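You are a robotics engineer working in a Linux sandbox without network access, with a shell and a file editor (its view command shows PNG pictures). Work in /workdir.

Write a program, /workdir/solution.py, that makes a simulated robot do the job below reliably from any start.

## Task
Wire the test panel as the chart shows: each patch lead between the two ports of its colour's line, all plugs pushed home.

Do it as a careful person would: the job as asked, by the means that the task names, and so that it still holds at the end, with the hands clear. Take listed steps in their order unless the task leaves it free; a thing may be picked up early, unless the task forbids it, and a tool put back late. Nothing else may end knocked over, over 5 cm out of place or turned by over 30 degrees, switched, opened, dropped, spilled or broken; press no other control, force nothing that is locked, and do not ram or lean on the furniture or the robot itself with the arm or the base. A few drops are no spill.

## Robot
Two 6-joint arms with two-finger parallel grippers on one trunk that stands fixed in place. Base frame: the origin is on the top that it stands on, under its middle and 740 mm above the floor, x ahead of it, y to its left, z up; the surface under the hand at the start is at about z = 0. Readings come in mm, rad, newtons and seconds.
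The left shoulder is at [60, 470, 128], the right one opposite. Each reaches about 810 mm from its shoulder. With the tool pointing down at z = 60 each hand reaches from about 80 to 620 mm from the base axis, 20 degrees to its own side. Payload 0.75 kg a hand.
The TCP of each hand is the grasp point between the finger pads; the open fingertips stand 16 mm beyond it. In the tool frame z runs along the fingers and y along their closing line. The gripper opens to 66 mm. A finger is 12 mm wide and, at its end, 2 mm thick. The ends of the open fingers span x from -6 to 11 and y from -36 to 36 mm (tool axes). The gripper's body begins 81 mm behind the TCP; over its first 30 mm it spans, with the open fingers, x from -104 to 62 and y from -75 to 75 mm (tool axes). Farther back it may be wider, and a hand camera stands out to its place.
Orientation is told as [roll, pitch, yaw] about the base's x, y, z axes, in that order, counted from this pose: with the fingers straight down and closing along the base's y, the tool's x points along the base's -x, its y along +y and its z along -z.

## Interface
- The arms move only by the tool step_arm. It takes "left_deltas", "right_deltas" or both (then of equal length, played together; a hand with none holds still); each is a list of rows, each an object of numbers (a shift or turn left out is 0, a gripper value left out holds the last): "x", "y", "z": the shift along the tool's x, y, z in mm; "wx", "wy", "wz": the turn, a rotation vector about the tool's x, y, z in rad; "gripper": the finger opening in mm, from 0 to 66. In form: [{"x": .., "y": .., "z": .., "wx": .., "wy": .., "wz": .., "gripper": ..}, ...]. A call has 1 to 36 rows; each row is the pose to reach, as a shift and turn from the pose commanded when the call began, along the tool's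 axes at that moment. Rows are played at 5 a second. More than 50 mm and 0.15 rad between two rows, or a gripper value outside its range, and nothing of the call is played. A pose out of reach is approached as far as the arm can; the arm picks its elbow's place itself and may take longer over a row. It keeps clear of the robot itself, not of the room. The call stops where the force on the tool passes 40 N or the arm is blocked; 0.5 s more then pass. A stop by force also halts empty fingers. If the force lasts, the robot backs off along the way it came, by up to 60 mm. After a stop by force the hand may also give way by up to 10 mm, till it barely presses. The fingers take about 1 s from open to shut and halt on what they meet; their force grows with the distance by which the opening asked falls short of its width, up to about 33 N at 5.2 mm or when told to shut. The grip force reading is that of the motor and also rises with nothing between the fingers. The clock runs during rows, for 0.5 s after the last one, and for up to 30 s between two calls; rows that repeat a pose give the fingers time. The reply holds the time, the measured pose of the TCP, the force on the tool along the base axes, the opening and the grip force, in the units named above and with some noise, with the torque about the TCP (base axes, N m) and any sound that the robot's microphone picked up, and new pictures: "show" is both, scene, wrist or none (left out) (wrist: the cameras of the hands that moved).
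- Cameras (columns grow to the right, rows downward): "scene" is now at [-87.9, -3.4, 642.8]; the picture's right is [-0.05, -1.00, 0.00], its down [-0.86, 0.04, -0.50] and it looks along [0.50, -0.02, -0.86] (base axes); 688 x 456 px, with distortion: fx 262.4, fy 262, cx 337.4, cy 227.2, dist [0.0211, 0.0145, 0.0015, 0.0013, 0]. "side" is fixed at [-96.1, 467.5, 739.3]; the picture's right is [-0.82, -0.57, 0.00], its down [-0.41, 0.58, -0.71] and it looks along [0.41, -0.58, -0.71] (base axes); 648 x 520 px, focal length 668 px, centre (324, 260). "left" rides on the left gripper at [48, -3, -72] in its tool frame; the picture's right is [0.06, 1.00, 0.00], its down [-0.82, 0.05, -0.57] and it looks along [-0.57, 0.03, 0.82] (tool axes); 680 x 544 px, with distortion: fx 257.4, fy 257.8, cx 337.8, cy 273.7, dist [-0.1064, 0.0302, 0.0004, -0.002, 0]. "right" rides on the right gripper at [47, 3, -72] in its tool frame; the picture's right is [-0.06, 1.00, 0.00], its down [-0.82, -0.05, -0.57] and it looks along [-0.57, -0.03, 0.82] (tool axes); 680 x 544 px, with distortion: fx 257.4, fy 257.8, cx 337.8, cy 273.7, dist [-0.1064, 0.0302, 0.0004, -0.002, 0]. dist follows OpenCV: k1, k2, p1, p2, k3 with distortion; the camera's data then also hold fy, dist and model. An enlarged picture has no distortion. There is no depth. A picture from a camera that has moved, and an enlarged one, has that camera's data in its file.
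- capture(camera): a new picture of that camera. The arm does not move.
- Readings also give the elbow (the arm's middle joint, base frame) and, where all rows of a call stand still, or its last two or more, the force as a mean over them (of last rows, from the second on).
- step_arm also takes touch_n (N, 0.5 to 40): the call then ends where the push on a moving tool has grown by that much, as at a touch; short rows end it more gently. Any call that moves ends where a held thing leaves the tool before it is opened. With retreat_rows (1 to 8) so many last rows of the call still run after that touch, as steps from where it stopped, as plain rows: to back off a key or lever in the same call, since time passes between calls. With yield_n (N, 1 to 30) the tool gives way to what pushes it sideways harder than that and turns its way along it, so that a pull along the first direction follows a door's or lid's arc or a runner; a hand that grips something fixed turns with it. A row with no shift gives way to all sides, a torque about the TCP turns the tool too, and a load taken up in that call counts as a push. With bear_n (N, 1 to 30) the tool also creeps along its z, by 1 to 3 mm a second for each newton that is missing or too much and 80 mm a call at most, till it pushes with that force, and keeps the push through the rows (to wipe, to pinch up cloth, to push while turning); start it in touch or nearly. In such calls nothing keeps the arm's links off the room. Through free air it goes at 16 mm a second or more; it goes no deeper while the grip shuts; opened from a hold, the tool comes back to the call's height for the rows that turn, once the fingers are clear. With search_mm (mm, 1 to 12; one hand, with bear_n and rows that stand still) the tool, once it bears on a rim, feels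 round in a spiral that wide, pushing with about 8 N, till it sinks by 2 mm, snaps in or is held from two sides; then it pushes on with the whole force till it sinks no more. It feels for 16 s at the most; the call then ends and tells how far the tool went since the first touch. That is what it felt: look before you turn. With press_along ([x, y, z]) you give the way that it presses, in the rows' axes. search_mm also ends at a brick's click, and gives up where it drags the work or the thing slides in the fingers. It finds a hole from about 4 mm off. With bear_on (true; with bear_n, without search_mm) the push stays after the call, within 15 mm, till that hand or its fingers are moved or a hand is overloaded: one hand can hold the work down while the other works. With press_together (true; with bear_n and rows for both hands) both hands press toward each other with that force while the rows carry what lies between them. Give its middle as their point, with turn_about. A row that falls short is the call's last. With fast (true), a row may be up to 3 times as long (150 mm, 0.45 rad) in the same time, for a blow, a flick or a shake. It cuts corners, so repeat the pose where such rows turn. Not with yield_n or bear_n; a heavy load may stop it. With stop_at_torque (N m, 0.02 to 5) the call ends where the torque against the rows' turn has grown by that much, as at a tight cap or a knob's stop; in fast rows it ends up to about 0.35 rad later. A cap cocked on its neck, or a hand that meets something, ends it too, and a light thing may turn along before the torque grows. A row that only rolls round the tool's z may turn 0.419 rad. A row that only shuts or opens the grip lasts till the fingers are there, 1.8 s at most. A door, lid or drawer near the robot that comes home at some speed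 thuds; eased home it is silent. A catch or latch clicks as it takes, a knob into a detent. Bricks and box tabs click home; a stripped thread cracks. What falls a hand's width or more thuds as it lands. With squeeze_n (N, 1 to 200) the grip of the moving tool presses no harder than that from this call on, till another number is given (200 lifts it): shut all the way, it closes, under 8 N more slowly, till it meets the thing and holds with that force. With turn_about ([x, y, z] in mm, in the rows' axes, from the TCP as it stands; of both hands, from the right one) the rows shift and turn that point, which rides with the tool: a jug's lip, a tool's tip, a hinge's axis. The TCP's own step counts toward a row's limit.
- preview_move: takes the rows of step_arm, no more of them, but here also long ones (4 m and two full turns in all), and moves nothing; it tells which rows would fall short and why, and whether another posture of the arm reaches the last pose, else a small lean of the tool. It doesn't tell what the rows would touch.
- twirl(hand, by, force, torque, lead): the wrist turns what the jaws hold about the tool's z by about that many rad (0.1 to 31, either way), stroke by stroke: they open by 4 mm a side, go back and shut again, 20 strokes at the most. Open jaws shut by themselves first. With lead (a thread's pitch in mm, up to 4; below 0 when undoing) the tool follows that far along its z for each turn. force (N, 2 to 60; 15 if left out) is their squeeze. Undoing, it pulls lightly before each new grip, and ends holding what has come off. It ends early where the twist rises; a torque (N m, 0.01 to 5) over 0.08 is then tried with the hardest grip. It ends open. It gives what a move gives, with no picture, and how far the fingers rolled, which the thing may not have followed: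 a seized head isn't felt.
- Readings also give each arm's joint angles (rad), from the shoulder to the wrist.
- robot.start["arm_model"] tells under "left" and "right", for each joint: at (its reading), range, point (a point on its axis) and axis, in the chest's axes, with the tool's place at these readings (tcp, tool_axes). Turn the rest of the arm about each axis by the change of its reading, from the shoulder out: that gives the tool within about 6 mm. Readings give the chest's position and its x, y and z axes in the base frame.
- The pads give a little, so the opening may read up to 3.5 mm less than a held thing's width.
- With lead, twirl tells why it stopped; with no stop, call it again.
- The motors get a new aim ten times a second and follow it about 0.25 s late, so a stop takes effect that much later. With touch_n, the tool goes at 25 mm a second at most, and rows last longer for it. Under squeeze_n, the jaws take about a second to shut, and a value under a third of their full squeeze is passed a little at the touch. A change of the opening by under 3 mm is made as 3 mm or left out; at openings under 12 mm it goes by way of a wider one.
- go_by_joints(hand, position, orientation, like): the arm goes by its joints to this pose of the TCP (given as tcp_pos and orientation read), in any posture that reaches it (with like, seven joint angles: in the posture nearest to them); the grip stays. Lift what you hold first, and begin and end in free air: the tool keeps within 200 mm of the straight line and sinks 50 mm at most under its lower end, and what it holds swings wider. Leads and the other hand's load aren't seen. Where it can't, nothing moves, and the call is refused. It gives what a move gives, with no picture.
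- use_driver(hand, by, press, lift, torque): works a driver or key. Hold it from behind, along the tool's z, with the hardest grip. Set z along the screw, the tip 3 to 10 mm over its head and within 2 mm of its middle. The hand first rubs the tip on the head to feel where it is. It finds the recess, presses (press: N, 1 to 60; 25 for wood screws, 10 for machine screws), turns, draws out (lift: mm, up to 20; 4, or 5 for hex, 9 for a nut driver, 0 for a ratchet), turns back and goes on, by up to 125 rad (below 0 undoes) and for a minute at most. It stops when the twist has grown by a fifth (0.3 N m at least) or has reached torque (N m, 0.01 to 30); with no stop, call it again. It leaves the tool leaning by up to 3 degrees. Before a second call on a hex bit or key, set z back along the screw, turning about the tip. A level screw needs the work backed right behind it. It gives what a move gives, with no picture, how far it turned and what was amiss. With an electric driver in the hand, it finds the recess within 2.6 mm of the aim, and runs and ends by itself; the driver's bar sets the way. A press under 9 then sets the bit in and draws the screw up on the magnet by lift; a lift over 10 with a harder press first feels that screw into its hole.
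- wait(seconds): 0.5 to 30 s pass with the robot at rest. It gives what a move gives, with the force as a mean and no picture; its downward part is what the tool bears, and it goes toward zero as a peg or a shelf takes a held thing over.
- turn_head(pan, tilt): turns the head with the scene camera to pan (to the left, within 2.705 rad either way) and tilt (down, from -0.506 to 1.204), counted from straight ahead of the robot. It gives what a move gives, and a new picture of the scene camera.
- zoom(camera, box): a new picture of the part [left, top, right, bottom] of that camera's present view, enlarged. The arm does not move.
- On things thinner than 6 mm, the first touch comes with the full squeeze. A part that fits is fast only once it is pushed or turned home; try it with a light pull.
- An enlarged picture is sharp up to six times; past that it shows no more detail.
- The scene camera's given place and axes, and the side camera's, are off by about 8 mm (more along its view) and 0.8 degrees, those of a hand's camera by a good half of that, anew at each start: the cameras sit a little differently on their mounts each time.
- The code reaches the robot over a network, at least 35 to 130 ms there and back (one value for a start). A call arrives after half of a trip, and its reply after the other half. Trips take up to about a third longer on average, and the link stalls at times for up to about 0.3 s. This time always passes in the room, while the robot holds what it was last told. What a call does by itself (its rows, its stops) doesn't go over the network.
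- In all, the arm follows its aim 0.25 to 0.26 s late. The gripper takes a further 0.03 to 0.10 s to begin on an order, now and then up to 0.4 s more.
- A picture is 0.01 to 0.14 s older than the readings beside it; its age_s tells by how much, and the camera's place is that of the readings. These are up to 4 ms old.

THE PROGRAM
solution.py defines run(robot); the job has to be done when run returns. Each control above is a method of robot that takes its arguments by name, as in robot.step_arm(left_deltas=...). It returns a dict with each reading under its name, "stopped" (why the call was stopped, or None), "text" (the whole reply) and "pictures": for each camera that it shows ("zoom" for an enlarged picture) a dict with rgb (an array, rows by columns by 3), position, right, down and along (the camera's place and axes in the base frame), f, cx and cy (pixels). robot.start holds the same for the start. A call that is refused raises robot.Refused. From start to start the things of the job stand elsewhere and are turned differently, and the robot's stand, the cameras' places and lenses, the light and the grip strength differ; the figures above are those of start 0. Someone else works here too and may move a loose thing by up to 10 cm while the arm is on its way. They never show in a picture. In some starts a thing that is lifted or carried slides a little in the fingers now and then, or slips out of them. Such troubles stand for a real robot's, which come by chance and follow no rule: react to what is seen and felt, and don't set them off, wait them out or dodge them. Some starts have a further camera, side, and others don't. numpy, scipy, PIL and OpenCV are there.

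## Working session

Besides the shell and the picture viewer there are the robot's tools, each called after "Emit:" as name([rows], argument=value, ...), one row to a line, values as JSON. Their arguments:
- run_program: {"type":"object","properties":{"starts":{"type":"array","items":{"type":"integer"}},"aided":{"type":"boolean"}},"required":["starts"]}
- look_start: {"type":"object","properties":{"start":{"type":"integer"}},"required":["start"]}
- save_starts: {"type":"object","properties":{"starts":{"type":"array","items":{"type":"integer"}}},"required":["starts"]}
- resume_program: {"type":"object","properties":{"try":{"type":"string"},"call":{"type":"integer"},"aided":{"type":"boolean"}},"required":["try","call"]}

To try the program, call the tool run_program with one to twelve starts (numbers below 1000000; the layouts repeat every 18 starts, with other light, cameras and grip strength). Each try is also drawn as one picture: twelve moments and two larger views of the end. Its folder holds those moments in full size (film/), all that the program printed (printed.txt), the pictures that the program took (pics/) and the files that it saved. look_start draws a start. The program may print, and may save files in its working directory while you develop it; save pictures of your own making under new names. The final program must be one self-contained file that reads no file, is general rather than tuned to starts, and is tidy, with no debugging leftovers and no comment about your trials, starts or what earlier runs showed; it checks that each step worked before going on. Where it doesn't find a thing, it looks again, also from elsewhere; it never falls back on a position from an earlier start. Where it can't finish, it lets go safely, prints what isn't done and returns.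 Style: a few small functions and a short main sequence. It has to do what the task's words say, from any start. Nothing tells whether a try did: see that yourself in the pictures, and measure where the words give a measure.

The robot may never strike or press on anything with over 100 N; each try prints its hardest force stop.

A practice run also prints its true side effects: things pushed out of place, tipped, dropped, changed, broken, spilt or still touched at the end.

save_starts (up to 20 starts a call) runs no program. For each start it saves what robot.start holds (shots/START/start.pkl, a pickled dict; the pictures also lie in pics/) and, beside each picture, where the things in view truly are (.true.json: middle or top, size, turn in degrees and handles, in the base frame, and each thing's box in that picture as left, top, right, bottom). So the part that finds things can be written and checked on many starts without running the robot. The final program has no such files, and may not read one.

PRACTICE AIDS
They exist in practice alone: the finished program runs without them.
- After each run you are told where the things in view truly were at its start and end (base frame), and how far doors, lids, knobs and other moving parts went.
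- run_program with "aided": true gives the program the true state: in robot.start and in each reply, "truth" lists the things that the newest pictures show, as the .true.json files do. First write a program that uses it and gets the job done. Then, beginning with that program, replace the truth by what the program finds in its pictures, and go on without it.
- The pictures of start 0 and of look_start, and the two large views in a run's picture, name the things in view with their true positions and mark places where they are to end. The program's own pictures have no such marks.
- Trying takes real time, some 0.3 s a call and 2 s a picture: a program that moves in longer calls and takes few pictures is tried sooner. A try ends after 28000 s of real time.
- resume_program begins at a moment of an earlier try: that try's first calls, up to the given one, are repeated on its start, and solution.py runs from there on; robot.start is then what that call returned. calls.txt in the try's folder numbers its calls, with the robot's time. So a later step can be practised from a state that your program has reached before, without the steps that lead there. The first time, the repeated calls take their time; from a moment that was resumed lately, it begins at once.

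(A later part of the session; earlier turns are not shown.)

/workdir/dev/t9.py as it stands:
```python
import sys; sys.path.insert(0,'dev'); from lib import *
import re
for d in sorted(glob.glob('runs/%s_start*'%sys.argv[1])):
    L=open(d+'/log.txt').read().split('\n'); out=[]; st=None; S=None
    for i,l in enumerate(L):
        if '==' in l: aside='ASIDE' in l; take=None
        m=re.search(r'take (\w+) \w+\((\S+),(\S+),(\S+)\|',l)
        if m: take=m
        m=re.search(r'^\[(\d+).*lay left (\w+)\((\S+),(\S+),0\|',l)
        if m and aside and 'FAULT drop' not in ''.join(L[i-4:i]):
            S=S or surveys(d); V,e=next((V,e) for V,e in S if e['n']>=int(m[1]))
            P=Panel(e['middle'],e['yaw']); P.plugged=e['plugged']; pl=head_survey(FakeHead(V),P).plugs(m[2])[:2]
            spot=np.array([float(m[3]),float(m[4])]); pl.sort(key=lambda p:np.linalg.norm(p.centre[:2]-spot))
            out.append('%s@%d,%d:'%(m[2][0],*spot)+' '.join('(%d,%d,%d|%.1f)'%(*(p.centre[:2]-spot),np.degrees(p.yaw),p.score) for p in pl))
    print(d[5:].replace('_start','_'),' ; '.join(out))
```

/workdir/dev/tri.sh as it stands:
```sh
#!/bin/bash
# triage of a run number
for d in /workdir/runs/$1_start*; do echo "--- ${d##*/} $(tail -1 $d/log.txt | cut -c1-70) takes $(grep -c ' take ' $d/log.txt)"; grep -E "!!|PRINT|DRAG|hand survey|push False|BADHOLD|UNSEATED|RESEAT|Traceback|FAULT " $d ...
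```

Emit:
run_program(starts=[62,74,54,56,57,60])

```text
start 62: the program ran to its end; ended at 217 s after 151 calls; force stops 0; side effects: none; picture: runs/029_start62/film.png
truly, at the start (base frame, mm): red patch lead middle [198.0, -31.0, 3.0]; red panel plug middle [297.0, -18.0, 7.0], turned -97.0 degrees; red panel plug middle [291.0, -66.0, 7.0], turned -97.0 degrees; yellow patch lead middle [250.0, 251.0, 3.0]; yellow panel plug middle [349.0, 242.0, 7.0], turned -109.0 degrees; yellow panel plug middle [334.0, 196.0, 7.0], turned -109.0 degrees; green patch lead middle [244.0, 55.0, 3.0]; green panel plug middle [342.0, 72.0, 7.0], turned -94.0 degrees; green panel plug middle [339.0, 24.0, 7.0], turned -94.0 degrees; blue patch lead middle [187.0, -291.0, 3.0]; blue panel plug middle [276.0, -247.0, 7.0], turned -78.0 degrees; blue panel plug middle [286.0, -293.0, 7.0], turned -78.0 degrees; white patch lead middle [234.0, 141.0, 3.0]; white panel plug middle [332.0, 154.0, 7.0], turned -96.0 degrees; white panel plug middle [326.0, 106.0, 7.0], turned -96.0 degrees; black patch lead middle [199.0, -139.0, 3.0]
truly, at the end (base frame, mm): red patch lead middle [255.0, 357.0, 3.0]; red panel plug middle [352.0, 375.0, 8.0], turned -91.0 degrees; red panel plug middle [351.0, 338.0, 7.0], turned -84.0 degrees; yellow patch lead middle [250.0, 251.0, 3.0]; yellow panel plug middle [349.0, 242.0, 7.0], turned -109.0 degrees; yellow panel plug middle [334.0, 196.0, 7.0], turned -109.0 degrees; green patch lead middle [244.0, 55.0, 3.0]; green panel plug middle [342.0, 72.0, 7.0], turned -94.0 degrees; green panel plug middle [339.0, 24.0, 7.0], turned -94.0 degrees; blue patch lead middle [187.0, -291.0, 3.0]; blue panel plug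 middle [276.0, -247.0, 7.0], turned -78.0 degrees; blue panel plug middle [286.0, -293.0, 7.0], turned -78.0 degrees; white patch lead middle [234.0, 141.0, 3.0]; white panel plug middle [332.0, 154.0, 7.0], turned -96.0 degrees; white panel plug middle [326.0, 106.0, 7.0], turned -96.0 degrees; black patch lead middle [246.0, 472.0, 3.0]

start 74: the program ran to its end; ended at 162 s after 109 calls; force stops 0; side effects: none; picture: runs/029_start74/film.png
truly, at the start (base frame, mm): red patch lead middle [261.0, -4.0, 3.0]; red panel plug middle [358.0, 19.0, 7.0], turned -91.0 degrees; red panel plug middle [357.0, -29.0, 7.0], turned -91.0 degrees; yellow patch lead middle [217.0, 148.0, 4.0]; yellow panel plug middle [311.0, 181.0, 6.0], turned -84.0 degrees; yellow panel plug middle [316.0, 133.0, 6.0], turned -84.0 degrees; green patch lead middle [293.0, 82.0, 3.0]; green panel plug middle [391.0, 99.0, 7.0], turned -94.0 degrees; green panel plug middle [388.0, 51.0, 7.0], turned -94.0 degrees; blue patch lead middle [204.0, -215.0, 3.0]; blue panel plug middle [290.0, -165.0, 7.0], turned -74.0 degrees; blue panel plug middle [303.0, -211.0, 7.0], turned -74.0 degrees; white patch lead middle [292.0, 179.0, 3.0]; white panel plug middle [383.0, 216.0, 7.0], turned -81.0 degrees; white panel plug middle [391.0, 169.0, 7.0], turned -81.0 degrees; black patch lead middle [237.0, -89.0, 3.0]
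truly, at the end (base frame, mm): red patch lead middle [239.0, 416.0, 3.0]; red panel plug middle [350.0, 427.0, 8.0], turned -93.0 degrees; red panel plug middle [314.0, 387.0, 7.0], turned -80.0 degrees; yellow patch lead middle [217.0, 148.0, 4.0]; yellow panel plug middle [311.0, 181.0, 6.0], turned -84.0 degrees; yellow panel plug middle [316.0, 133.0, 6.0], turned -84.0 degrees; green patch lead middle [293.0, 82.0, 3.0]; green panel plug middle [391.0, 99.0, 7.0], turned -94.0 degrees; green panel plug middle [388.0, 51.0, 7.0], turned -94.0 degrees; blue patch lead middle [204.0, -215.0, 3.0]; blue panel plug middle [290.0, -165.0, 7.0], turned -74.0 degrees; blue panel plug middle [303.0, -211.0, 7.0], turned -74.0 degrees; white patch lead middle [292.0, 179.0, 3.0]; white panel plug middle [383.0, 216.0, 7.0], turned -81.0 degrees; white panel plug middle [391.0, 169.0, 7.0], turned -81.0 degrees; black patch lead middle [247.0, 522.0, 3.0]

start 54: the program ran to its end; ended at 184 s after 128 calls; force stops 0; side effects: none; picture: runs/029_start54/film.png
truly, at the start (base frame, mm): red patch lead middle [216.0, -22.0, 4.0]; red panel plug middle [316.0, -25.0, 6.0], turned -101.0 degrees; red panel plug middle [301.0, -69.0, 7.0], turned -106.0 degrees; yellow patch lead middle [141.0, 160.0, 3.0]; yellow panel plug middle [237.0, 188.0, 7.0], turned -88.0 degrees; yellow panel plug middle [239.0, 139.0, 7.0], turned -89.0 degrees; green patch lead middle [218.0, 36.0, 4.0]; green panel plug middle [313.0, 68.0, 6.0], turned -82.0 degrees; green panel plug middle [315.0, 24.0, 7.0], turned -86.0 degrees; blue patch lead middle [314.0, -284.0, 3.0]; blue panel plug middle [413.0, -282.0, 7.0], turned -103.0 degrees; blue panel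 plug middle [403.0, -329.0, 7.0], turned -103.0 degrees; white patch lead middle [231.0, 120.0, 3.0]; white panel plug middle [326.0, 150.0, 7.0], turned -87.0 degrees; white panel plug middle [329.0, 102.0, 7.0], turned -86.0 degrees; black patch lead middle [224.0, -145.0, 3.0]
truly, at the end (base frame, mm): red patch lead middle [200.0, 365.0, 4.0]; red panel plug middle [301.0, 376.0, 8.0], turned -95.0 degrees; red panel plug middle [288.0, 341.0, 7.0], turned -82.0 degrees; yellow patch lead middle [141.0, 160.0, 3.0]; yellow panel plug middle [237.0, 188.0, 7.0], turned -88.0 degrees; yellow panel plug middle [239.0, 139.0, 7.0], turned -89.0 degrees; green patch lead middle [259.0, -25.0, 3.0]; green panel plug middle [311.0, 63.0, 7.0], turned -40.0 degrees; green panel plug middle [332.0, 32.0, 7.0], turned -36.0 degrees; blue patch lead middle [314.0, -284.0, 3.0]; blue panel plug middle [413.0, -282.0, 7.0], turned -103.0 degrees; blue panel plug middle [403.0, -329.0, 7.0], turned -103.0 degrees; white patch lead middle [231.0, 120.0, 3.0]; white panel plug middle [326.0, 150.0, 7.0], turned -87.0 degrees; white panel plug middle [329.0, 102.0, 7.0], turned -86.0 degrees; black patch lead middle [247.0, 486.0, 3.0]

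start 56: the program ran to its end; ended at 155 s after 108 calls; force stops 0; side effects: none; picture: runs/029_start56/film.png
truly, at the start (base frame, mm): red patch lead middle [261.0, -4.0, 3.0]; red panel plug middle [358.0, 19.0, 7.0], turned -91.0 degrees; red panel plug middle [357.0, -29.0, 7.0], turned -91.0 degrees; yellow patch lead middle [217.0, 148.0, 4.0]; yellow panel plug middle [311.0, 181.0, 6.0], turned -84.0 degrees; yellow panel plug middle [316.0, 133.0, 6.0], turned -84.0 degrees; green patch lead middle [293.0, 82.0, 3.0]; green panel plug middle [391.0, 99.0, 7.0], turned -94.0 degrees; green panel plug middle [388.0, 51.0, 7.0], turned -94.0 degrees; blue patch lead middle [203.0, -215.0, 3.0]; blue panel plug middle [290.0, -165.0, 7.0], turned -74.0 degrees; blue panel plug middle [303.0, -211.0, 7.0], turned -74.0 degrees; white patch lead middle [292.0, 179.0, 3.0]; white panel plug middle [384.0, 216.0, 7.0], turned -81.0 degrees; white panel plug middle [391.0, 169.0, 7.0], turned -81.0 degrees; black patch lead middle [237.0, -89.0, 3.0]
truly, at the end (base frame, mm): red patch lead middle [261.0, 421.0, 3.0]; red panel plug middle [373.0, 423.0, 8.0], turned -96.0 degrees; red panel plug middle [333.0, 386.0, 7.0], turned -83.0 degrees; yellow patch lead middle [217.0, 148.0, 4.0]; yellow panel plug middle [311.0, 181.0, 6.0], turned -84.0 degrees; yellow panel plug middle [316.0, 133.0, 6.0], turned -84.0 degrees; green patch lead middle [293.0, 82.0, 3.0]; green panel plug middle [391.0, 99.0, 7.0], turned -94.0 degrees; green panel plug middle [388.0, 51.0, 7.0], turned -94.0 degrees; blue patch lead middle [203.0, -215.0, 3.0]; blue panel plug middle [290.0, -165.0, 7.0], turned -74.0 degrees; blue panel plug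 middle [303.0, -211.0, 7.0], turned -74.0 degrees; white patch lead middle [292.0, 179.0, 3.0]; white panel plug middle [384.0, 216.0, 7.0], turned -81.0 degrees; white panel plug middle [391.0, 169.0, 7.0], turned -81.0 degrees; black patch lead middle [266.0, 530.0, 3.0]

start 57: the program ran to its end; ended at 158 s after 107 calls; force stops 0; side effects: none; picture: runs/029_start57/film.png
truly, at the start (base frame, mm): red patch lead middle [223.0, 27.0, 4.0]; red panel plug middle [322.0, 12.0, 7.0], turned -113.0 degrees; red panel plug middle [303.0, -32.0, 7.0], turned -113.0 degrees; yellow patch lead middle [233.0, 307.0, 3.0]; yellow panel plug middle [329.0, 331.0, 7.0], turned -90.0 degrees; yellow panel plug middle [329.0, 283.0, 7.0], turned -90.0 degrees; green patch lead middle [217.0, 66.0, 3.0]; green panel plug middle [308.0, 104.0, 7.0], turned -81.0 degrees; green panel plug middle [316.0, 57.0, 7.0], turned -82.0 degrees; blue patch lead middle [211.0, -167.0, 3.0]; blue panel plug middle [310.0, -158.0, 7.0], turned -99.0 degrees; blue panel plug middle [303.0, -205.0, 7.0], turned -99.0 degrees; white patch lead middle [201.0, 204.0, 3.0]; white panel plug middle [299.0, 193.0, 7.0], turned -110.0 degrees; white panel plug middle [283.0, 148.0, 7.0], turned -110.0 degrees; black patch lead middle [230.0, -103.0, 3.0]
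truly, at the end (base frame, mm): red patch lead middle [254.0, 423.0, 3.0]; red panel plug middle [366.0, 424.0, 8.0], turned -94.0 degrees; red panel plug middle [326.0, 385.0, 7.0], turned -85.0 degrees; yellow patch lead middle [233.0, 307.0, 3.0]; yellow panel plug middle [329.0, 331.0, 7.0], turned -90.0 degrees; yellow panel plug middle [329.0, 283.0, 7.0], turned -90.0 degrees; green patch lead middle [250.0, 36.0, 5.0]; green panel plug middle [306.0, 111.0, 8.0], turned 152.0 degrees; green panel plug middle [329.0, 80.0, 7.0], turned 107.0 degrees; blue patch lead middle [211.0, -167.0, 3.0]; blue panel plug middle [310.0, -158.0, 7.0], turned -99.0 degrees; blue panel plug middle [303.0, -205.0, 7.0], turned -99.0 degrees; white patch lead middle [201.0, 204.0, 3.0]; white panel plug middle [299.0, 193.0, 7.0], turned -110.0 degrees; white panel plug middle [283.0, 148.0, 7.0], turned -110.0 degrees; black patch lead middle [315.0, 487.0, 5.0]

start 60: the program ran to its end; ended at 162 s after 107 calls; force stops 0; side effects: none; picture: runs/029_start60/film.png
truly, at the start (base frame, mm): red patch lead middle [278.0, 63.0, 3.0]; red panel plug middle [377.0, 73.0, 7.0], turned -98.0 degrees; red panel plug middle [370.0, 26.0, 7.0], turned -98.0 degrees; yellow patch lead middle [274.0, 370.0, 3.0]; yellow panel plug middle [370.0, 345.0, 7.0], turned -119.0 degrees; yellow panel plug middle [347.0, 303.0, 7.0], turned -119.0 degrees; green patch lead middle [262.0, 163.0, 3.0]; green panel plug middle [361.0, 166.0, 7.0], turned -102.0 degrees; green panel plug middle [351.0, 119.0, 7.0], turned -102.0 degrees; blue patch lead middle [282.0, -167.0, 3.0]; blue panel plug middle [378.0, -138.0, 7.0], turned -88.0 degrees; blue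 panel plug middle [380.0, -186.0, 7.0], turned -88.0 degrees; white patch lead middle [286.0, 232.0, 3.0]; white panel plug middle [381.0, 261.0, 7.0], turned -87.0 degrees; white panel plug middle [384.0, 213.0, 7.0], turned -87.0 degrees; black patch lead middle [233.0, -21.0, 3.0]
truly, at the end (base frame, mm): red patch lead middle [239.0, 430.0, 5.0]; red panel plug middle [353.0, 429.0, 8.0], turned -100.0 degrees; red panel plug middle [309.0, 396.0, 7.0], turned -85.0 degrees; yellow patch lead middle [274.0, 370.0, 3.0]; yellow panel plug middle [370.0, 344.0, 7.0], turned -118.0 degrees; yellow panel plug middle [347.0, 303.0, 7.0], turned -119.0 degrees; green patch lead middle [262.0, 163.0, 3.0]; green panel plug middle [361.0, 166.0, 7.0], turned -102.0 degrees; green panel plug middle [351.0, 119.0, 7.0], turned -102.0 degrees; blue patch lead middle [282.0, -167.0, 3.0]; blue panel plug middle [378.0, -138.0, 7.0], turned -88.0 degrees; blue panel plug middle [380.0, -186.0, 7.0], turned -88.0 degrees; white patch lead middle [286.0, 232.0, 3.0]; white panel plug middle [381.0, 261.0, 7.0], turned -87.0 degrees; white panel plug middle [384.0, 213.0, 7.0], turned -87.0 degrees; black patch lead middle [231.0, 529.0, 3.0]
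```

```bash
cd /workdir && ls && ls dev src && cat dev/build.sh && wc -l src/*.py
```

```text
__pycache__
dev
mont.py
montage.py
pics
runs
shots
solution.py
src
start0
view
dev:
base.py
build.sh
e1.py
e10.py
e11.py
e12.py
e13.py
e14.py
e15.py
e2.py
e3.py
e4.py
e5.py
e6.py
e7.py
e8.py
e9.py
ed.py
faults.py
fin.py
hand.py
hg.py
hv.py
layouts.py
lib.py
log.py
park.py
park2.py
reg.pkl
reg2.pkl
second_look.py
sv.py
t1.py
t10.py
t2.py
t3.py
t4.py
t5.py
t6.py
t7.py
t8.py
t9.py
trace.py
tri.sh
util.py

src:
00_head.py
10_panel.py
20_plugs.py
30_arm.py
40_survey.py
45_chart.py
50_skills.py
60_job.py
#!/bin/bash
# build.sh [dev files...] : production source followed by development overrides
cd /workdir; cat src/*.py "$@" > solution.py; python3 -m py_compile solution.py
  150 src/00_head.py
  182 src/10_panel.py
  229 src/20_plugs.py
  258 src/30_arm.py
  153 src/40_survey.py
   41 src/45_chart.py
  340 src/50_skills.py
  259 src/60_job.py
 1612 total
```

```bash
cd /workdir && python dev/t9.py 029; dev/tri.sh 029 2>&1 | tail -60
```

```text
029_54 r@300,374:(0,0,-8|1.0) (-13,-36,8|1.0) ; b@355,479:(-2,0,-11|0.9) (-38,-37,4|0.9)
029_56 r@355,409:(0,-2,-7|0.9) (-39,-40,8|1.0) ; b@355,514:(0,-2,-7|0.9) (-37,-36,9|1.0)
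029_57 r@355,431:(0,0,-6|0.9) (-40,-41,4|1.0) ; b@355,536:(3,6,-8|0.9) (50,-1,35|1.0)
029_60 r@365,445:(2,4,-14|0.9) (-41,-29,2|0.9) ; b@355,550:(-40,-42,5|0.9) (-62,-936,-81|0.7)
029_62 r@355,375:(2,0,-3|1.0) (0,-38,6|1.0) ; b@355,480:(0,0,-4|0.9) (-19,-40,4|1.0)
029_74 r@355,431:(0,2,-7|0.9) (-37,-38,9|1.0) ; b@355,536:(2,-1,-8|0.9) (-23,-38,8|1.0)
--- 029_start54 [128 183s p57] END real 122 cpu 10 MB 361 takes 3
    final seated 0 max gap 0 min score 1
--- 029_start56 [108 154s p51] END real 103 cpu 9 MB 373 takes 2
    final seated 0 max gap 0 min score 1
--- 029_start57 [107 157s p51] END real 110 cpu 9 MB 356 takes 2
    final seated 0 max gap 0 min score 1
--- 029_start60 [107 161s p51] END real 107 cpu 9 MB 373 takes 2
    final seated 0 max gap 0 min score 1
--- 029_start62 [151 216s p64] END real 134 cpu 11 MB 374 takes 4
[112 147s p53]    BADHOLD
    final seated 0 max gap 0 min score 1
--- 029_start74 [109 161s p51] END real 104 cpu 9 MB 355 takes 2
    final seated 0 max gap 0 min score 1
```

```bash
cd /workdir && ls runs | tail -8 && cat dev/t9.py && ls runs/029_start57 runs/029_start57/pics | head -60
```

```text
028_start60
028_start62
029_start54
029_start56
029_start57
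029_start60
029_start62
029_start74
import sys; sys.path.insert(0,'dev'); from lib import *
import re
for d in sorted(glob.glob('runs/%s_start*'%sys.argv[1])):
    L=open(d+'/log.txt').read().split('\n'); out=[]; st=None; S=None
    for i,l in enumerate(L):
        if '==' in l: aside='ASIDE' in l; take=None
        m=re.search(r'take (\w+) \w+\((\S+),(\S+),(\S+)\|',l)
        if m: take=m
        m=re.search(r'^\[(\d+).*lay left (\w+)\((\S+),(\S+),0\|',l)
        if m and aside and 'FAULT drop' not in ''.join(L[i-4:i]):
            S=S or surveys(d); V,e=next((V,e) for V,e in S if e['n']>=int(m[1]))
            P=Panel(e['middle'],e['yaw']); P.plugged=e['plugged']; pl=head_survey(FakeHead(V),P).plugs(m[2])[:2]
            spot=np.array([float(m[3]),float(m[4])]); pl.sort(key=lambda p:np.linalg.norm(p.centre[:2]-spot))
            out.append('%s@%d,%d:'%(m[2][0],*spot)+' '.join('(%d,%d,%d|%.1f)'%(*(p.centre[:2]-spot),np.degrees(p.yaw),p.score) for p in pl))
    print(d[5:].replace('_start','_'),' ; '.join(out))
runs/029_start57:
calls.txt
film
film.png
kept.pkl
log.txt
pics
printed.txt
solution.py

runs/029_start57/pics:
000_left.json
000_left.png
000_right.json
000_right.png
000_scene.json
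000_scene.png
000_side.json
000_side.png
004_scene.json
004_scene.png
005_zoom.json
005_zoom.png
006_zoom.json
006_zoom.png
007_zoom.json
007_zoom.png
008_zoom.json
008_zoom.png
009_zoom.json
009_zoom.png
010_zoom.json
010_zoom.png
011_zoom.json
011_zoom.png
012_zoom.json
012_zoom.png
015_left.json
015_left.png
016_zoom.json
016_zoom.png
018_left.json
018_left.png
019_zoom.json
019_zoom.png
022_left.json
022_left.png
023_zoom.json
023_zoom.png
025_left.json
025_left.png
026_zoom.json
026_zoom.png
029_left.json
029_left.png
030_zoom.json
030_zoom.png
032_zoom.json
032_zoom.png
033_zoom.json
```

```bash
cd /workdir && cat src/00_head.py src/10_panel.py src/20_plugs.py
```

```text
"""Wire the test panel as its chart shows, one banana plug at a time.

The panel's printed face is the common landmark: the head camera photographs it once, and every
later picture is registered against that photograph.  All places are in this panel-anchored frame
(mm), which lies close to the base frame.
"""
import itertools
from collections import namedtuple

import cv2
import numpy as np
from scipy import ndimage
from scipy.optimize import least_squares, minimize
from scipy.spatial.transform import Rotation

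# The panel: twelve ports in six pairs, in one row on its upright face.
PORT_U = np.array([(k // 2 - 2.5) * 90.0 + (k % 2 - 0.5) * 43.8 for k in range(12)])
PORT_Z = 42.5
DISC_RADIUS = 8.2
FRAME_EDGES = (-35.6, 38.7)
FACE_HALF_LENGTH, PANEL_HEIGHT, PANEL_DEPTH, KNOB_HEIGHT = 272.0, 84.0, 85.0, 122.0

UP = np.array([0.0, 0.0, 1.0])
TOOL_DOWN = np.diag([-1.0, 1.0, -1.0])


class Trouble(Exception):
    """A step did not work out; the text says why."""


# ---------------------------------------------------------------- geometry

def rot(vector):
    return cv2.Rodrigues(np.asarray(vector, float))[0]


def rotvec(matrix):
    return Rotation.from_matrix(matrix).as_rotvec()


def pose(rotation, position):
    matrix = np.eye(4)
    matrix[:3, :3], matrix[:3, 3] = rotation, position
    return matrix


def inv(matrix):
    return pose(matrix[:3, :3].T, -matrix[:3, :3].T @ matrix[:3, 3])


def apply(matrix, points):
    return np.asarray(points, float) @ matrix[:3, :3].T + matrix[:3, 3]


def nudged(matrix, twist):
    """The pose shifted along, and turned on the spot about, the outer frame's axes."""
    return pose(rot(twist[3:6]) @ matrix[:3, :3], matrix[:3, 3] + twist[:3])


def twist_to(goal, start):
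    return np.r_[goal[:3, 3] - start[:3, 3], rotvec(goal[:3, :3] @ start[:3, :3].T)]


def shifted(matrix, shift):
    return pose(matrix[:3, :3], matrix[:3, 3] + shift)


def line(start, goal, shift, turn):
    """Even steps from one pose to another, none longer than the shift or the turn."""
    twist = twist_to(goal, start)
    count = int(np.ceil(max(np.linalg.norm(twist[:3]) / shift, np.linalg.norm(twist[3:]) / turn, 0.5)))
    return [nudged(start, twist * index / count) for index in range(1, count + 1)]


def heading(yaw):
    return np.array([np.cos(yaw), np.sin(yaw), 0.0])


def wrap(angle):
    return (angle + np.pi) % (2 * np.pi) - np.pi


class View:
    """A picture with its lens and its camera's pose (axes: right, down, along)."""

    def __init__(self, picture):
        self.rgb = picture["rgb"]
        self.focal = np.array([picture["f"], picture.get("fy", picture["f"])], float)
        self.centre = np.array([picture["cx"], picture["cy"]], float)
        self.dist = np.array(picture.get("dist", np.zeros(5)), float)
        axes = np.column_stack([picture[name] for name in ("right", "down", "along")])
        self.read = pose(Rotation.from_matrix(axes).as_matrix(), picture["position"])
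        self.pose = self.read

    def pixels(self, local):
        """Pixels of points in the camera's own frame; what is behind it falls far outside."""
        depth = np.maximum(local[..., 2], 1e-3)
        x, y = np.clip(local[..., 0] / depth, -3, 3), np.clip(local[..., 1] / depth, -3, 3)
        k1, k2, p1, p2, k3 = self.dist
        r2 = x * x + y * y
        gain = 1 + r2 * (k1 + r2 * (k2 + r2 * k3))
        bent = np.stack([x * gain + 2 * p1 * x * y + p2 * (r2 + 2 * x * x),
                         y * gain + 2 * p2 * x * y + p1 * (r2 + 2 * y * y)], -1)
        return bent * self.focal + self.centre

    def project(self, points):
        return self.pixels(apply(inv(self.pose), points))

    def rays(self, pixels):
        """Directions of pixels in the camera's own frame, with depth 1."""
        lens = np.array([[self.focal[0], 0, self.centre[0]], [0, self.focal[1], self.centre[1]], [0, 0, 1]])
        flat = cv2.undistortPoints(np.asarray(pixels, float).reshape(-1, 1, 2), lens, self.dist)[:, 0]
        return np.column_stack([flat, np.ones(len(flat))])

    def sample(self, image, points):
        """The image's values at a grid of points, NaN outside of it."""
        pixels = self.project(points).astype(np.float32)
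        return cv2.remap(image.astype(np.float32), pixels, None, cv2.INTER_LINEAR,
                         borderMode=cv2.BORDER_CONSTANT, borderValue=(np.nan,) * 4)

    def box(self, points):
        """The part of the picture that holds the points."""
        pixels = self.project(points).reshape(-1, 2)
        size = np.array(self.rgb.shape[1::-1])
        low, high = np.clip(pixels.min(0), 0, size - 24), np.clip(pixels.max(0), 0, size)
        return [int(value) for value in (*low, *np.maximum(high, low + 24))]


def blur(image, sigma):
    return cv2.GaussianBlur(np.asarray(image, np.float32), (0, 0), sigma)


def ramp(value, zero, one):
    return np.clip((value - zero) / (one - zero), 0, 1)


def peak(score):
    """The highest value of a map and its place (column, row) to a fraction of a pixel."""
    row, column = np.unravel_index(np.argmax(score), score.shape)
    place = np.array([column, row], float)
    if 0 < row < score.shape[0] - 1 and 0 < column < score.shape[1] - 1:
        for axis, (a, b, c) in enumerate((score[row, column - 1:column + 2], score[row - 1:row + 2, column])):
            place[axis] += 0.5 * (a - c) / min(a - 2 * b + c, -1e-9)
    return float(score[row, column]), place


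def table_grid(x_range, y_range, z, step):
    """Points of a level plane; rows run along x and columns along y."""
    x, y = np.meshgrid(np.arange(*x_range, step), np.arange(*y_range, step), indexing="ij")
    return np.stack([x, y, np.full_like(x, z)], -1)


# ---------------------------------------------------------------- the panel

def find_port_row(view):
    """Middle and yaw of the row of twelve dark discs, or None."""
    step = 1.5
    grid = table_grid((250.0, 620.0), (-480.0, 520.0), PORT_Z, step)
    plan = np.nan_to_num(view.sample(np.log(view.rgb[..., 1] + 5.0), grid), nan=4.5)
    x, y = np.mgrid[-8:9, -10:11] * step
    response = cv2.matchTemplate(cv2.copyMakeBorder(plan, 8, 8, 10, 10, cv2.BORDER_REPLICATE),
                                 blur(np.hypot(x / 0.8, y) > DISC_RADIUS, 0.7), cv2.TM_CCOEFF_NORMED)
    discs = np.argwhere((response > 0.5) & (response == cv2.dilate(response, np.ones((9, 9)))))
    response, best = cv2.dilate(response, np.ones((3, 3))), (0.45, None)
    for first, last in itertools.permutations(discs, 2):
        span = (first - last) * step
        if span[1] > 2 * abs(span[0]) and abs(np.hypot(*span) / np.ptp(PORT_U) - 1) < 0.08:
            row = np.rint(first + np.outer((PORT_U - PORT_U[0]) / np.ptp(PORT_U), last - first)).astype(int)
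            score = np.sort(response[tuple(row.T)])[:4].mean()
            if score > best[0]:
                best = (score, (grid[0, 0] + np.r_[first + last, 0] * step / 2, np.arctan2(-span[0], span[1])))
    return best[1]


def finger_mask(rgb):
    """The black fingers in a hand camera's picture: the broad dark patches that reach its edge."""
    level = blur(rgb.max(2), 1.0)
    dark = cv2.morphologyEx(np.uint8(level < 0.5 * np.percentile(level, 75)), cv2.MORPH_OPEN, np.ones((7, 7)))
    patches = cv2.connectedComponents(dark)[1]
    return cv2.dilate(dark * np.isin(patches, np.r_[patches[-1], patches[:, 0], patches[:, -1]]), np.ones((5, 5))) > 0


def shrink(image, factor):
    return cv2.resize(np.float32(image), None, fx=1 / factor, fy=1 / factor, interpolation=cv2.INTER_AREA)


def fine_detail(image):
    """The image less its local mean, and zero where it is unknown."""
    return np.nan_to_num(image - blur(np.nan_to_num(image), 4) / np.maximum(blur(np.isfinite(image), 4), 1e-3))


def tile_shifts(seen, face, size=12):
    """Tile by tile, where `seen` is found in `face`: tile middles, shifts and their covariances, in cells."""
    seen, face = (cv2.GaussianBlur(image, (5, 5), 1.1) for image in (seen, face))
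    rows, columns = np.indices(face.shape)
    layers = np.dstack([face, *np.gradient(face), cv2.Laplacian(face, -1), seen, rows, columns])
    tiles = np.lib.stride_tricks.sliding_window_view(layers, (size, size), (0, 1))[::size * 2 // 3, ::size * 2 // 3]
    tiles = tiles.reshape(-1, 7, size * size)
    known = np.isfinite(tiles).all(1, keepdims=True)
    count = known.sum((1, 2))
    tiles, known, count = (values[count > size * size / 3] for values in (tiles, known, count))
    means = np.where(known, tiles, 0).sum(2) / count[:, None]
    tiles = np.where(known, tiles - means[..., None], 0)[:, :5]
    moments = tiles @ tiles.transpose(0, 2, 1) / count[:, None, None]
    inverse = np.linalg.inv(moments[:, :4, :4] + 1e-6 * np.eye(4))
    fit = (inverse @ moments[:, :4, 4:])[..., 0]
    rest = moments[:, 4, 4] - np.sum(fit * moments[:, :4, 4], 1)
    good = (np.abs(fit[:, 0] - 1.1) < 0.75) & (rest < 0.25 * moments[:, 4, 4]) & (moments[:, 0, 0] > 0.005)
    noise = 20 * (rest[good] + 1e-4) / count[good] / fit[good, 0] ** 2
    return means[good, 5:], fit[good, 1:3] / fit[good, :1], inverse[good, 1:3, 1:3] * noise[:, None, None]


class Panel:
    """The panel's place and a photograph of its face, in mm to the right (u) and up (v)."""

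    STEP = 0.5

    def __init__(self, middle, yaw):
        self.u, self.v = np.meshgrid(np.arange(-288.0, 288.0, self.STEP), np.arange(-48.0, 48.0, self.STEP))
        self.face, self.agreeing, self.plugged = None, np.inf, set()
        self.place(middle, yaw)

    def place(self, middle, yaw):
        self.middle, self.yaw = middle, yaw
        self.inward, self.right = heading(yaw), heading(yaw - np.pi / 2)
        self.grid = self.point(self.u, self.v)

    def point(self, u, v, out=0.0):
        u, v, out = (np.asarray(value, float)[..., None] for value in (u, v, out))
        return self.middle + u * self.right + v * UP - out * self.inward

    def port(self, index, out=0.0):
        return self.point(PORT_U[index], 0.0, out)

    def local(self, points):
        """(u, v, distance in front of the face) of points."""
        return (np.asarray(points) - self.middle) @ np.column_stack([self.right, UP, -self.inward])

    def distance(self, points, reach=42.0):
        """How near the points come to the panel, the things on its top and the plugs that stand this far out of it."""
        boxes = [((-FACE_HALF_LENGTH, -PORT_Z, -PANEL_DEPTH), (FACE_HALF_LENGTH, PANEL_HEIGHT - PORT_Z, 0)),
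                 ((12 - FACE_HALF_LENGTH, 0, -PANEL_DEPTH), (FACE_HALF_LENGTH - 12, KNOB_HEIGHT - PORT_Z, -15))]
        boxes += [((PORT_U[port] - RADIUS, -RADIUS, 0), (PORT_U[port] + RADIUS, RADIUS, reach))
                  for port in self.plugged]
        local = self.local(points)
        return min(np.linalg.norm(local - np.clip(local, low, high), axis=-1).min() for low, high in boxes)

    def cell(self, u, v):
        return int(round((v - self.v[0, 0]) / self.STEP)), int(round((u - self.u[0, 0]) / self.STEP))

    def flatten(self, views):
        """The face as the views show it from their present poses."""
        shots = np.array([view.sample(view.rgb[..., 1], self.grid) for view in views])
        weights = np.array([ndimage.distance_transform_edt(np.isfinite(shot)) ** 4 for shot in shots])
        return np.float32((np.nan_to_num(shots) * weights).sum(0) / np.maximum(weights.sum(0), 1e-9))

    def photograph(self, views):
        """Fix the head camera's pose by the discs and the face's edges, and keep the face it sees."""
        x, y = np.mgrid[-22:23, -22:23] * self.STEP
        disc = blur(np.hypot(x, y) > DISC_RADIUS, 1.0)
        for reach in (26, 8, 4):
            face, seen, true = self.flatten(views), [], []
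            for u in PORT_U:
                row, column = self.cell(u, 0.0)
                crop = face[row - 22 - reach:row + 23 + reach, column - 22 - reach:column + 23 + reach]
                score, place = peak(cv2.matchTemplate(crop, disc, cv2.TM_CCOEFF_NORMED))
                if score < 0.6:
                    raise Trouble("the panel's ports are not all in view")
                seen.append((self.u[row, column], self.v[row, column]) + (place - reach) * self.STEP)
                true.append((u, 0.0))
            for u, v in itertools.product(PORT_U, FRAME_EDGES if reach < 10 else ()):
                row, column = self.cell(u, v)
                rise = np.gradient(np.log(np.median(face[row - 6:row + 7, column - 20:column + 21], axis=1) + 40))
                seen.append((u, self.v[row, column] + (peak(rise[:, None] - [1, 0, 1])[1][1] - 6) * self.STEP))
                true.append((u, v))
            fixed = solve_pose(views[0], self.point(*np.transpose(true)), self.point(*np.transpose(seen)))
            for view in views:
                view.pose = fixed
        self.face = np.log(self.flatten(views) + 12)
        self.face[(np.abs(self.u) > FACE_HALF_LENGTH - 3) | (np.abs(self.v - 1.5) > 36.5)] = np.nan

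    def register(self, view, doubt, factors=(6, 4, 4, 2, 2, 1, 1)):
        """Turn and shift a hand camera's view, whose pose has this covariance, till it shows the face as known.

        Returns the weight (6 x 6) of what the face told and the number of tiles that agree.
        """
        level = np.where(finger_mask(view.rgb), np.nan, np.log(view.rgb[..., 1] + 12.0))
        guess, prior, axes = view.pose, np.linalg.inv(doubt), np.array([UP, self.right])
        weight, agreeing = np.zeros((6, 6)), 0
        for factor in factors:
            cell = factor * self.STEP
            seen = view.sample(level, self.grid)
            middles, shifts, noise = tile_shifts(shrink(seen, factor), shrink(self.face, factor))
            v, u = (middles * cell + (cell - self.STEP) / 2 + (self.v[0, 0], self.u[0, 0])).T
            rays = self.point(u, v) - view.pose[:3, 3]
            slides = axes - (rays @ axes.T / (rays @ self.inward)[:, None])[..., None] * self.inward
            slopes = np.concatenate([slides, np.cross(rays[:, None], slides)], 2)
            tile_weights = np.linalg.inv((noise + 0.25 ** 2 * np.eye(2)) * cell ** 2)
            step, trust = np.zeros(6), np.ones(len(u))
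            for _ in range(4):
                pulls = slopes.transpose(0, 2, 1) @ tile_weights * trust[:, None, None]
                weight = (pulls @ slopes).sum(0)
                step = np.linalg.solve(weight + prior, np.einsum("nij,nj->i", pulls, shifts * cell)
                                       + prior @ twist_to(guess, view.pose))
                misses = shifts * cell - slopes @ step
                trust = 1 / (1 + np.einsum("ni,nij,nj->n", misses, tile_weights, misses) / 4)
            view.pose, agreeing = nudged(view.pose, step), int(np.sum(trust > 0.6))
        return weight, agreeing

    def rough_shifts(self, view, middle, half, reach):
        """The few shifts of a badly known view along the face that best fit this part of it, with their scores."""
        cell, margin = 4 * self.STEP, int(reach / 4 / self.STEP)
        level = np.where(finger_mask(view.rgb), np.nan, np.log(blur(view.rgb[..., 1], 1.0) + 12))
        part = slice(self.cell(middle - half, 0.0)[1], self.cell(middle + half, 0.0)[1])
        u, v, face = (shrink(values[:, part], 4) for values in (self.u, self.v, self.face))
        u, v = np.meshgrid(u[0, 0] + cell * np.arange(-margin, u.shape[1] + margin),
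                           v[0, 0] + cell * np.arange(-25, len(v) + 25))
        seen, face = fine_detail(view.sample(level, self.point(u, v))), fine_detail(face)
        fit = blur(cv2.matchTemplate(np.clip(seen, -0.6, 0.3), face, cv2.TM_CCORR), 1.0)
        tops = np.argwhere(fit == cv2.dilate(fit, np.ones((7, 7))))
        tops = tops[np.argsort(-fit[tuple(tops.T)])[:3]]
        return list(zip(fit[tuple(tops.T)], ((25, margin) - tops) * cell @ np.array([UP, self.right])))


def solve_pose(view, true, seen):
    """The head camera's pose that shows the `true` points where it now puts the `seen` ones."""
    pixels, doubt = view.project(seen), np.repeat((30.0, 0.04), 3)

    def misses(step):
        return np.r_[(view.pixels(apply(inv(nudged(view.read, step * doubt)), true)) - pixels).ravel() * 2, step]

    return nudged(view.read, least_squares(misses, twist_to(view.pose, view.read) / doubt, loss="soft_l1").x * doubt)


# ---------------------------------------------------------------- the plugs

# A plug along its own axis, from the middle of its body towards the pin.
RADIUS, PIN_RADIUS, SLEEVE_RADII = 6.5, 1.6, (4.0, 2.75)
BODY_HALF, PIN_TIP, SLEEVE_END = 14.0, 28.0, -24.0

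# Colours as (log red/green, log green/blue) against the mat's.
TINTS = {"red": (1.40, -0.07), "yellow": (0.42, 1.05), "green": (-0.65, 0.45), "blue": (-0.20, -0.72)}
GREY_TINT = (0.22, -0.10)
COLOURS = (*TINTS, "white", "black")


def chroma(rgb, sigma=0.8):
    level = np.log(blur(rgb, sigma) + 4)
    return level[..., :2] - level[..., 1:], level[..., 1]


def mat_tint(rgb):
    """The colour of the mat: the commonest greenish one in the picture."""
    tint = chroma(rgb, 2.0)[0][::2, ::2].reshape(-1, 2)
    tint = tint[(tint[:, 0] < -0.04) & (tint[:, 0] > -0.5) & (tint[:, 1] > 0.03) & (tint[:, 1] < 0.5)]
    if len(tint) < 200:
        raise Trouble("the mat is not in view")
    centre = np.median(tint, 0)
    for reach in (0.1, 0.06, 0.04):
        near = np.linalg.norm(tint - centre, axis=1) < reach
        centre = np.median(tint[near], 0) if near.any() else centre
    return centre


def colour_maps(rgb):
    """For each lead's colour and for the mat, how surely each pixel has it."""
    tint, level = chroma(rgb)
    tint = tint - mat_tint(rgb)
    maps = {"mat": ramp(np.linalg.norm(tint, axis=2), 0.16, 0.08)}
    for name, goal in (*TINTS.items(), ("grey", GREY_TINT)):
        size = np.hypot(*goal)
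        along = tint @ np.array(goal) / size ** 2
        aside = np.abs(tint @ np.array([-goal[1], goal[0]])) / size
        if name == "grey":
            maps[name] = ramp(along, 0.3, 0.7) * ramp(along, 2.0, 1.6) * ramp(aside, 0.18, 0.11)
        else:
            maps[name] = ramp(along, 0.25, 0.6) * ramp(aside - 0.2 * size * along, 0.2, 0.1)
    weight, paper = (cv2.resize(blur(cv2.resize(image, None, fx=0.125, fy=0.125, interpolation=cv2.INTER_AREA), 3),
                                level.shape[::-1]) for image in (maps["mat"] + 1e-4, (maps["mat"] + 1e-4) * level))
    light = level - paper / weight
    grey, plain = maps.pop("grey"), 1 - np.max([maps[name] for name in TINTS], 0)
    glare = ramp(light, 0.4, 0.6) * ramp(tint[..., 1], 0.3, 0.15) * plain
    maps["white"] = np.maximum(grey * ramp(light, -0.25, 0.05), glare)
    dark = grey * ramp(light, 0.1, -0.2)
    maps["black"] = np.maximum(dark, cv2.dilate(dark, np.ones((5, 5))) * ramp(light, -0.2, -0.5) * plain)
    return maps


class Plug:
    """A level plug by the middle of its body and the direction of its pin."""

    def __init__(self, colour, centre, yaw, score=0.0):
        self.colour, self.centre, self.yaw, self.score = colour, np.array(centre, float), yaw, score

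    @property
    def pose(self):
        return pose(rot(self.yaw * UP), self.centre)

    def at(self, along):
        return self.centre + np.multiply.outer(along, heading(self.yaw))

    def rim(self, along, radius):
        angles, across = np.linspace(0, 2 * np.pi, 20, endpoint=False), heading(self.yaw + np.pi / 2)
        return self.at(along) + radius * (np.outer(np.cos(angles), across) + np.outer(np.sin(angles), UP))


def plug_stencils():
    """Seen from above at 1 mm a pixel, for every ten degrees: what is plug, less what is around it."""
    x, y = np.mgrid[-38:39, -38:39]
    for yaw in np.radians(np.arange(0, 360, 10)):
        along, aside = x * np.cos(yaw) + y * np.sin(yaw), np.abs(y * np.cos(yaw) - x * np.sin(yaw))
        body = (np.abs(along) <= BODY_HALF) & (aside <= RADIUS - 1)
        sleeve = (along < -BODY_HALF - 2) & (along > SLEEVE_END - 7) & (aside <= np.where(along > SLEEVE_END, 3, 1.5))
        flank = np.abs(aside - np.where(along > -BODY_HALF - 3, 10, 8)) <= 1.5
        beside = flank & (along < BODY_HALF) & (along > SLEEVE_END)
        ahead = (along > BODY_HALF + 3) & (along < PIN_TIP + 8) & (aside <= 6) & ((aside > 2.5) | (along > PIN_TIP + 1))
        yield yaw, np.float32(0.6 * body / body.sum() + 0.4 * sleeve / sleeve.sum()
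                              - 0.7 * beside / beside.sum() - 0.7 * ahead / ahead.sum())


STENCILS = list(plug_stencils())


def distinct(plugs, least):
    """The plugs with at least this score, the surest first, less those that lie within a surer one."""
    kept, along = [], np.arange(SLEEVE_END, BODY_HALF, 3.0)
    for plug in sorted(plugs, key=lambda plug: -plug.score):
        apart = all(np.linalg.norm(other.at(along) - plug.centre, axis=1).min() > 9 for other in kept)
        if plug.score > least and apart:
            kept.append(plug)
    return kept


def find_plugs(plan, mat, origin, colour):
    """The plugs in a plan of one colour (1 mm a pixel, rows along x) that lie on the mat, the likeliest first."""
    plan, mat = (np.pad(np.nan_to_num(image).astype(np.float32), 48) for image in (plan, mat))
    thick, around = blur(plan, 3.0), cv2.blur(plan, (41, 41))
    rows, columns = np.nonzero((thick > 0.62) & (around < 0.5) & (cv2.blur(mat, (61, 61)) > 0.25)
                               & (thick == cv2.dilate(thick, np.ones((9, 9)))))
    found = []
    for index in np.argsort(-thick[rows, columns])[:30]:
        row, column = rows[index], columns[index]
        crop = plan[row - 47:row + 48, column - 47:column + 48]
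        matches = ((peak(cv2.matchTemplate(crop, stencil, cv2.TM_CCORR)), yaw) for yaw, stencil in STENCILS)
        (score, place), yaw = max(matches, key=lambda match: match[0][0])
        centre = (origin[0] + row - 57 + place[1], origin[1] + column - 57 + place[0], RADIUS)
        found.append(Plug(colour, centre, wrap(yaw), score=score))
    return distinct(found, 0.45)


def fit_plug(view, likeness, plug):
    """The plug moved on the table till its outline best covers its colour in the picture."""
    pixels = view.project(np.vstack([plug.rim(along, 14.0) for along in (SLEEVE_END - 8, PIN_TIP)]))
    low = np.maximum(pixels.min(0), 0).astype(int)
    high = np.minimum(pixels.max(0), likeness.shape[::-1]).astype(int)
    if np.any(high - low < 8):
        return Plug(plug.colour, plug.centre, plug.yaw)
    scale = 260.0 / np.max(high - low)
    gain = cv2.resize(np.float32(likeness[low[1]:high[1], low[0]:high[0]]), None, fx=scale, fy=scale) - 0.5
    parts = (((BODY_HALF, RADIUS), (-BODY_HALF, RADIUS)),
             ((-BODY_HALF, SLEEVE_RADII[0]), (SLEEVE_END, SLEEVE_RADII[1])))

    def moved(step):
        return Plug(plug.colour, plug.centre + (step[0], step[1], 0), plug.yaw + step[2] / 20)

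    def cover(step):
        mask = np.zeros(gain.shape, np.uint8)
        for part in parts:
            outline = view.project(np.vstack([moved(step).rim(along, radius) for along, radius in part]))
            hull = cv2.convexHull(np.int32(((outline - low + 0.5) * scale - 0.5) * 16))
            cv2.fillConvexPoly(mask, hull, 255, cv2.LINE_AA, 4)
        return mask / 255.0

    start = np.vstack([np.zeros(3), 2.0 * np.eye(3)])
    best = minimize(lambda step: -np.sum(cover(step) * gain), start[0], method="Nelder-Mead",
                    options={"initial_simplex": start, "xatol": 0.1, "fatol": 1.0})
    fitted = moved(best.x)
    fitted.score = 0.5 - best.fun / max(cover(best.x).sum(), 1.0)
    return fitted


def plug_edges():
    """The edges of a plug seen from behind and above: points (x along it, z up) and the ways the edges run."""
    points, ways = [], []
    for along, radius, angles in ((BODY_HALF, RADIUS - 0.1, np.arange(4, 80, 8)),
                                  (0.8 - BODY_HALF, RADIUS - 0.1, np.arange(92, 135, 7)),
                                  (SLEEVE_END, SLEEVE_RADII[1], np.arange(15, 130, 28)),
                                  (-BODY_HALF, SLEEVE_RADII[0], (15, 45)), (PIN_TIP - 0.6, 1.1, (15, 40))):
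        for angle in np.radians(np.outer((-1, 1), angles).ravel()):
            points.append((along, radius * np.sin(angle), radius * np.cos(angle)))
            ways.append((0.0, np.cos(angle), -np.sin(angle)))
    taper = (SLEEVE_RADII[0] - SLEEVE_RADII[1]) / (-BODY_HALF - SLEEVE_END)
    lines = [(SLEEVE_END + along, SLEEVE_RADII[1] + taper * along, taper) for along in (1, 2.5, 4)]
    lines += [(along, RADIUS - 0.1, 0.0) for along in (-12, -10.5, -9, 11, 12.5)]
    lines += [(along, PIN_RADIUS, 0.0) for along in (24.5, 25.5)]
    for (along, radius, slope), side in itertools.product(lines, (-1, 1)):
        points.append((along, side * radius, 0.0))
        ways.append((1.0, side * slope, 0.0))
    return np.array(points), np.array(ways)


EDGE_POINTS, EDGE_WAYS = plug_edges()


def sharp_edges(rgb, sigma):
    """For twelve directions, how surely a sharp edge runs that way through each pixel."""
    level = np.log(blur(rgb, sigma) + 10)
    detail = level - blur(level, 3 * sigma)
    across, down = (cv2.Sobel(detail, -1, *order, scale=sigma / 8) for order in ((1, 0), (0, 1)))
    angles = np.float32(np.arange(12) * np.pi / 12)
    slope = np.array([np.linalg.norm(down * np.cos(angle) - across * np.sin(angle), axis=2) for angle in angles])
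    along = np.roll(slope, 6, 0)
    return np.maximum(slope - along, 0) / (slope + along + 0.03)


def edge_scores(view, edges, plug, shifts):
    """How well an enlarged view's edges outline a plug at each shift from its pose, both in the camera's frame."""
    runs = np.subtract(*(view.pixels(apply(plug, EDGE_POINTS + step * EDGE_WAYS)) for step in (0.1, 0.0)))
    bins = np.rint(np.arctan2(runs[:, 1], runs[:, 0]) / np.pi * 12).astype(int) % 12
    local = apply(plug, EDGE_POINTS) + shifts[:, None]
    pixels = local[..., :2] / local[..., 2:] * view.focal + view.centre
    cells = np.clip(pixels + 0.5, 0, np.array(edges.shape[:0:-1]) - 1).astype(int)
    return edges[bins, cells[..., 1], cells[..., 0]].mean(1)


def fit_edges(view, camera, plug, axes, stages):
    """Shift a plug along the axes and pitch it till the view's edges outline it; returns its pose and the score.

    Each stage gives the edges' blur in mm, and the reach and the step for the three axes and the pitch.
    """
    size = view.focal[0] / np.linalg.norm(plug[:3, 3] - camera[:3, 3])
    sharp, camera = sharp_edges(view.rgb, max(0.1 * size, 0.6)), inv(camera)
    for sigma, reach, step in stages:
        edges = np.array([blur(image, sigma * size) for image in sharp])
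        *offsets, pitches = (np.arange(-round(far / near), round(far / near) + 1) * near
                             for far, near in zip(reach, step))
        shifts, trials = np.array(list(itertools.product(*offsets))) @ axes, []
        for pitch in pitches:
            turned = nudged(plug, np.r_[0, 0, 0, pitch * axes[2]])
            scores = edge_scores(view, edges, camera @ turned, shifts @ camera[:3, :3].T)
            trials.append((scores.max(), shifted(turned, shifts[scores.argmax()])))
        score, plug = max(trials, key=lambda trial: trial[0])
    return plug, score


def fit_held(view, mount, held):
    """The pose in the tool's frame of the plug between the fingers, near to `held`, and how well its edges show."""
    sight = (held[:3, 3] - mount[:3, 3]) * (1, 0, 1)
    sight /= np.linalg.norm(sight)
    stages = ((0.3, (9, 9, 0.5, 0.5), (0.5, 1.5, 0.5, 0.04)), (0.15, (0.75, 3, 0.5, 0.08), (0.25, 0.75, 0.25, 0.02)),
              (0.08, (0.3, 1.5, 0.2, 0.03), (0.1, 0.3, 0.1, 0.006)))
    return fit_edges(view, mount, held, np.array([np.cross(sight, (0, 1, 0)), sight, (0, 1, 0)]), stages)


def fit_seated(view, panel, port):
    """The gap between the panel's face and the body of the plug in a port, and how well that plug's edges show."""
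    aside, height, _ = panel.local(view.pose[:3, 3]) - (PORT_U[port], 0, 0)
    plug = pose(rot(panel.yaw * UP) @ rot((np.arctan2(aside, height), 0, 0)), panel.port(port, BODY_HALF + 6))
    stages = ((0.4, (8, 0, 1.5, 0), (0.5, 1, 0.5, 1)), (0.2, (0.5, 0, 0.5, 0), (0.1, 1, 0.25, 1)))
    plug, score = fit_edges(view, view.pose, plug, np.array([panel.inward, UP, panel.right]), stages)
    return panel.local(plug[:3, 3])[2] - BODY_HALF, score
```

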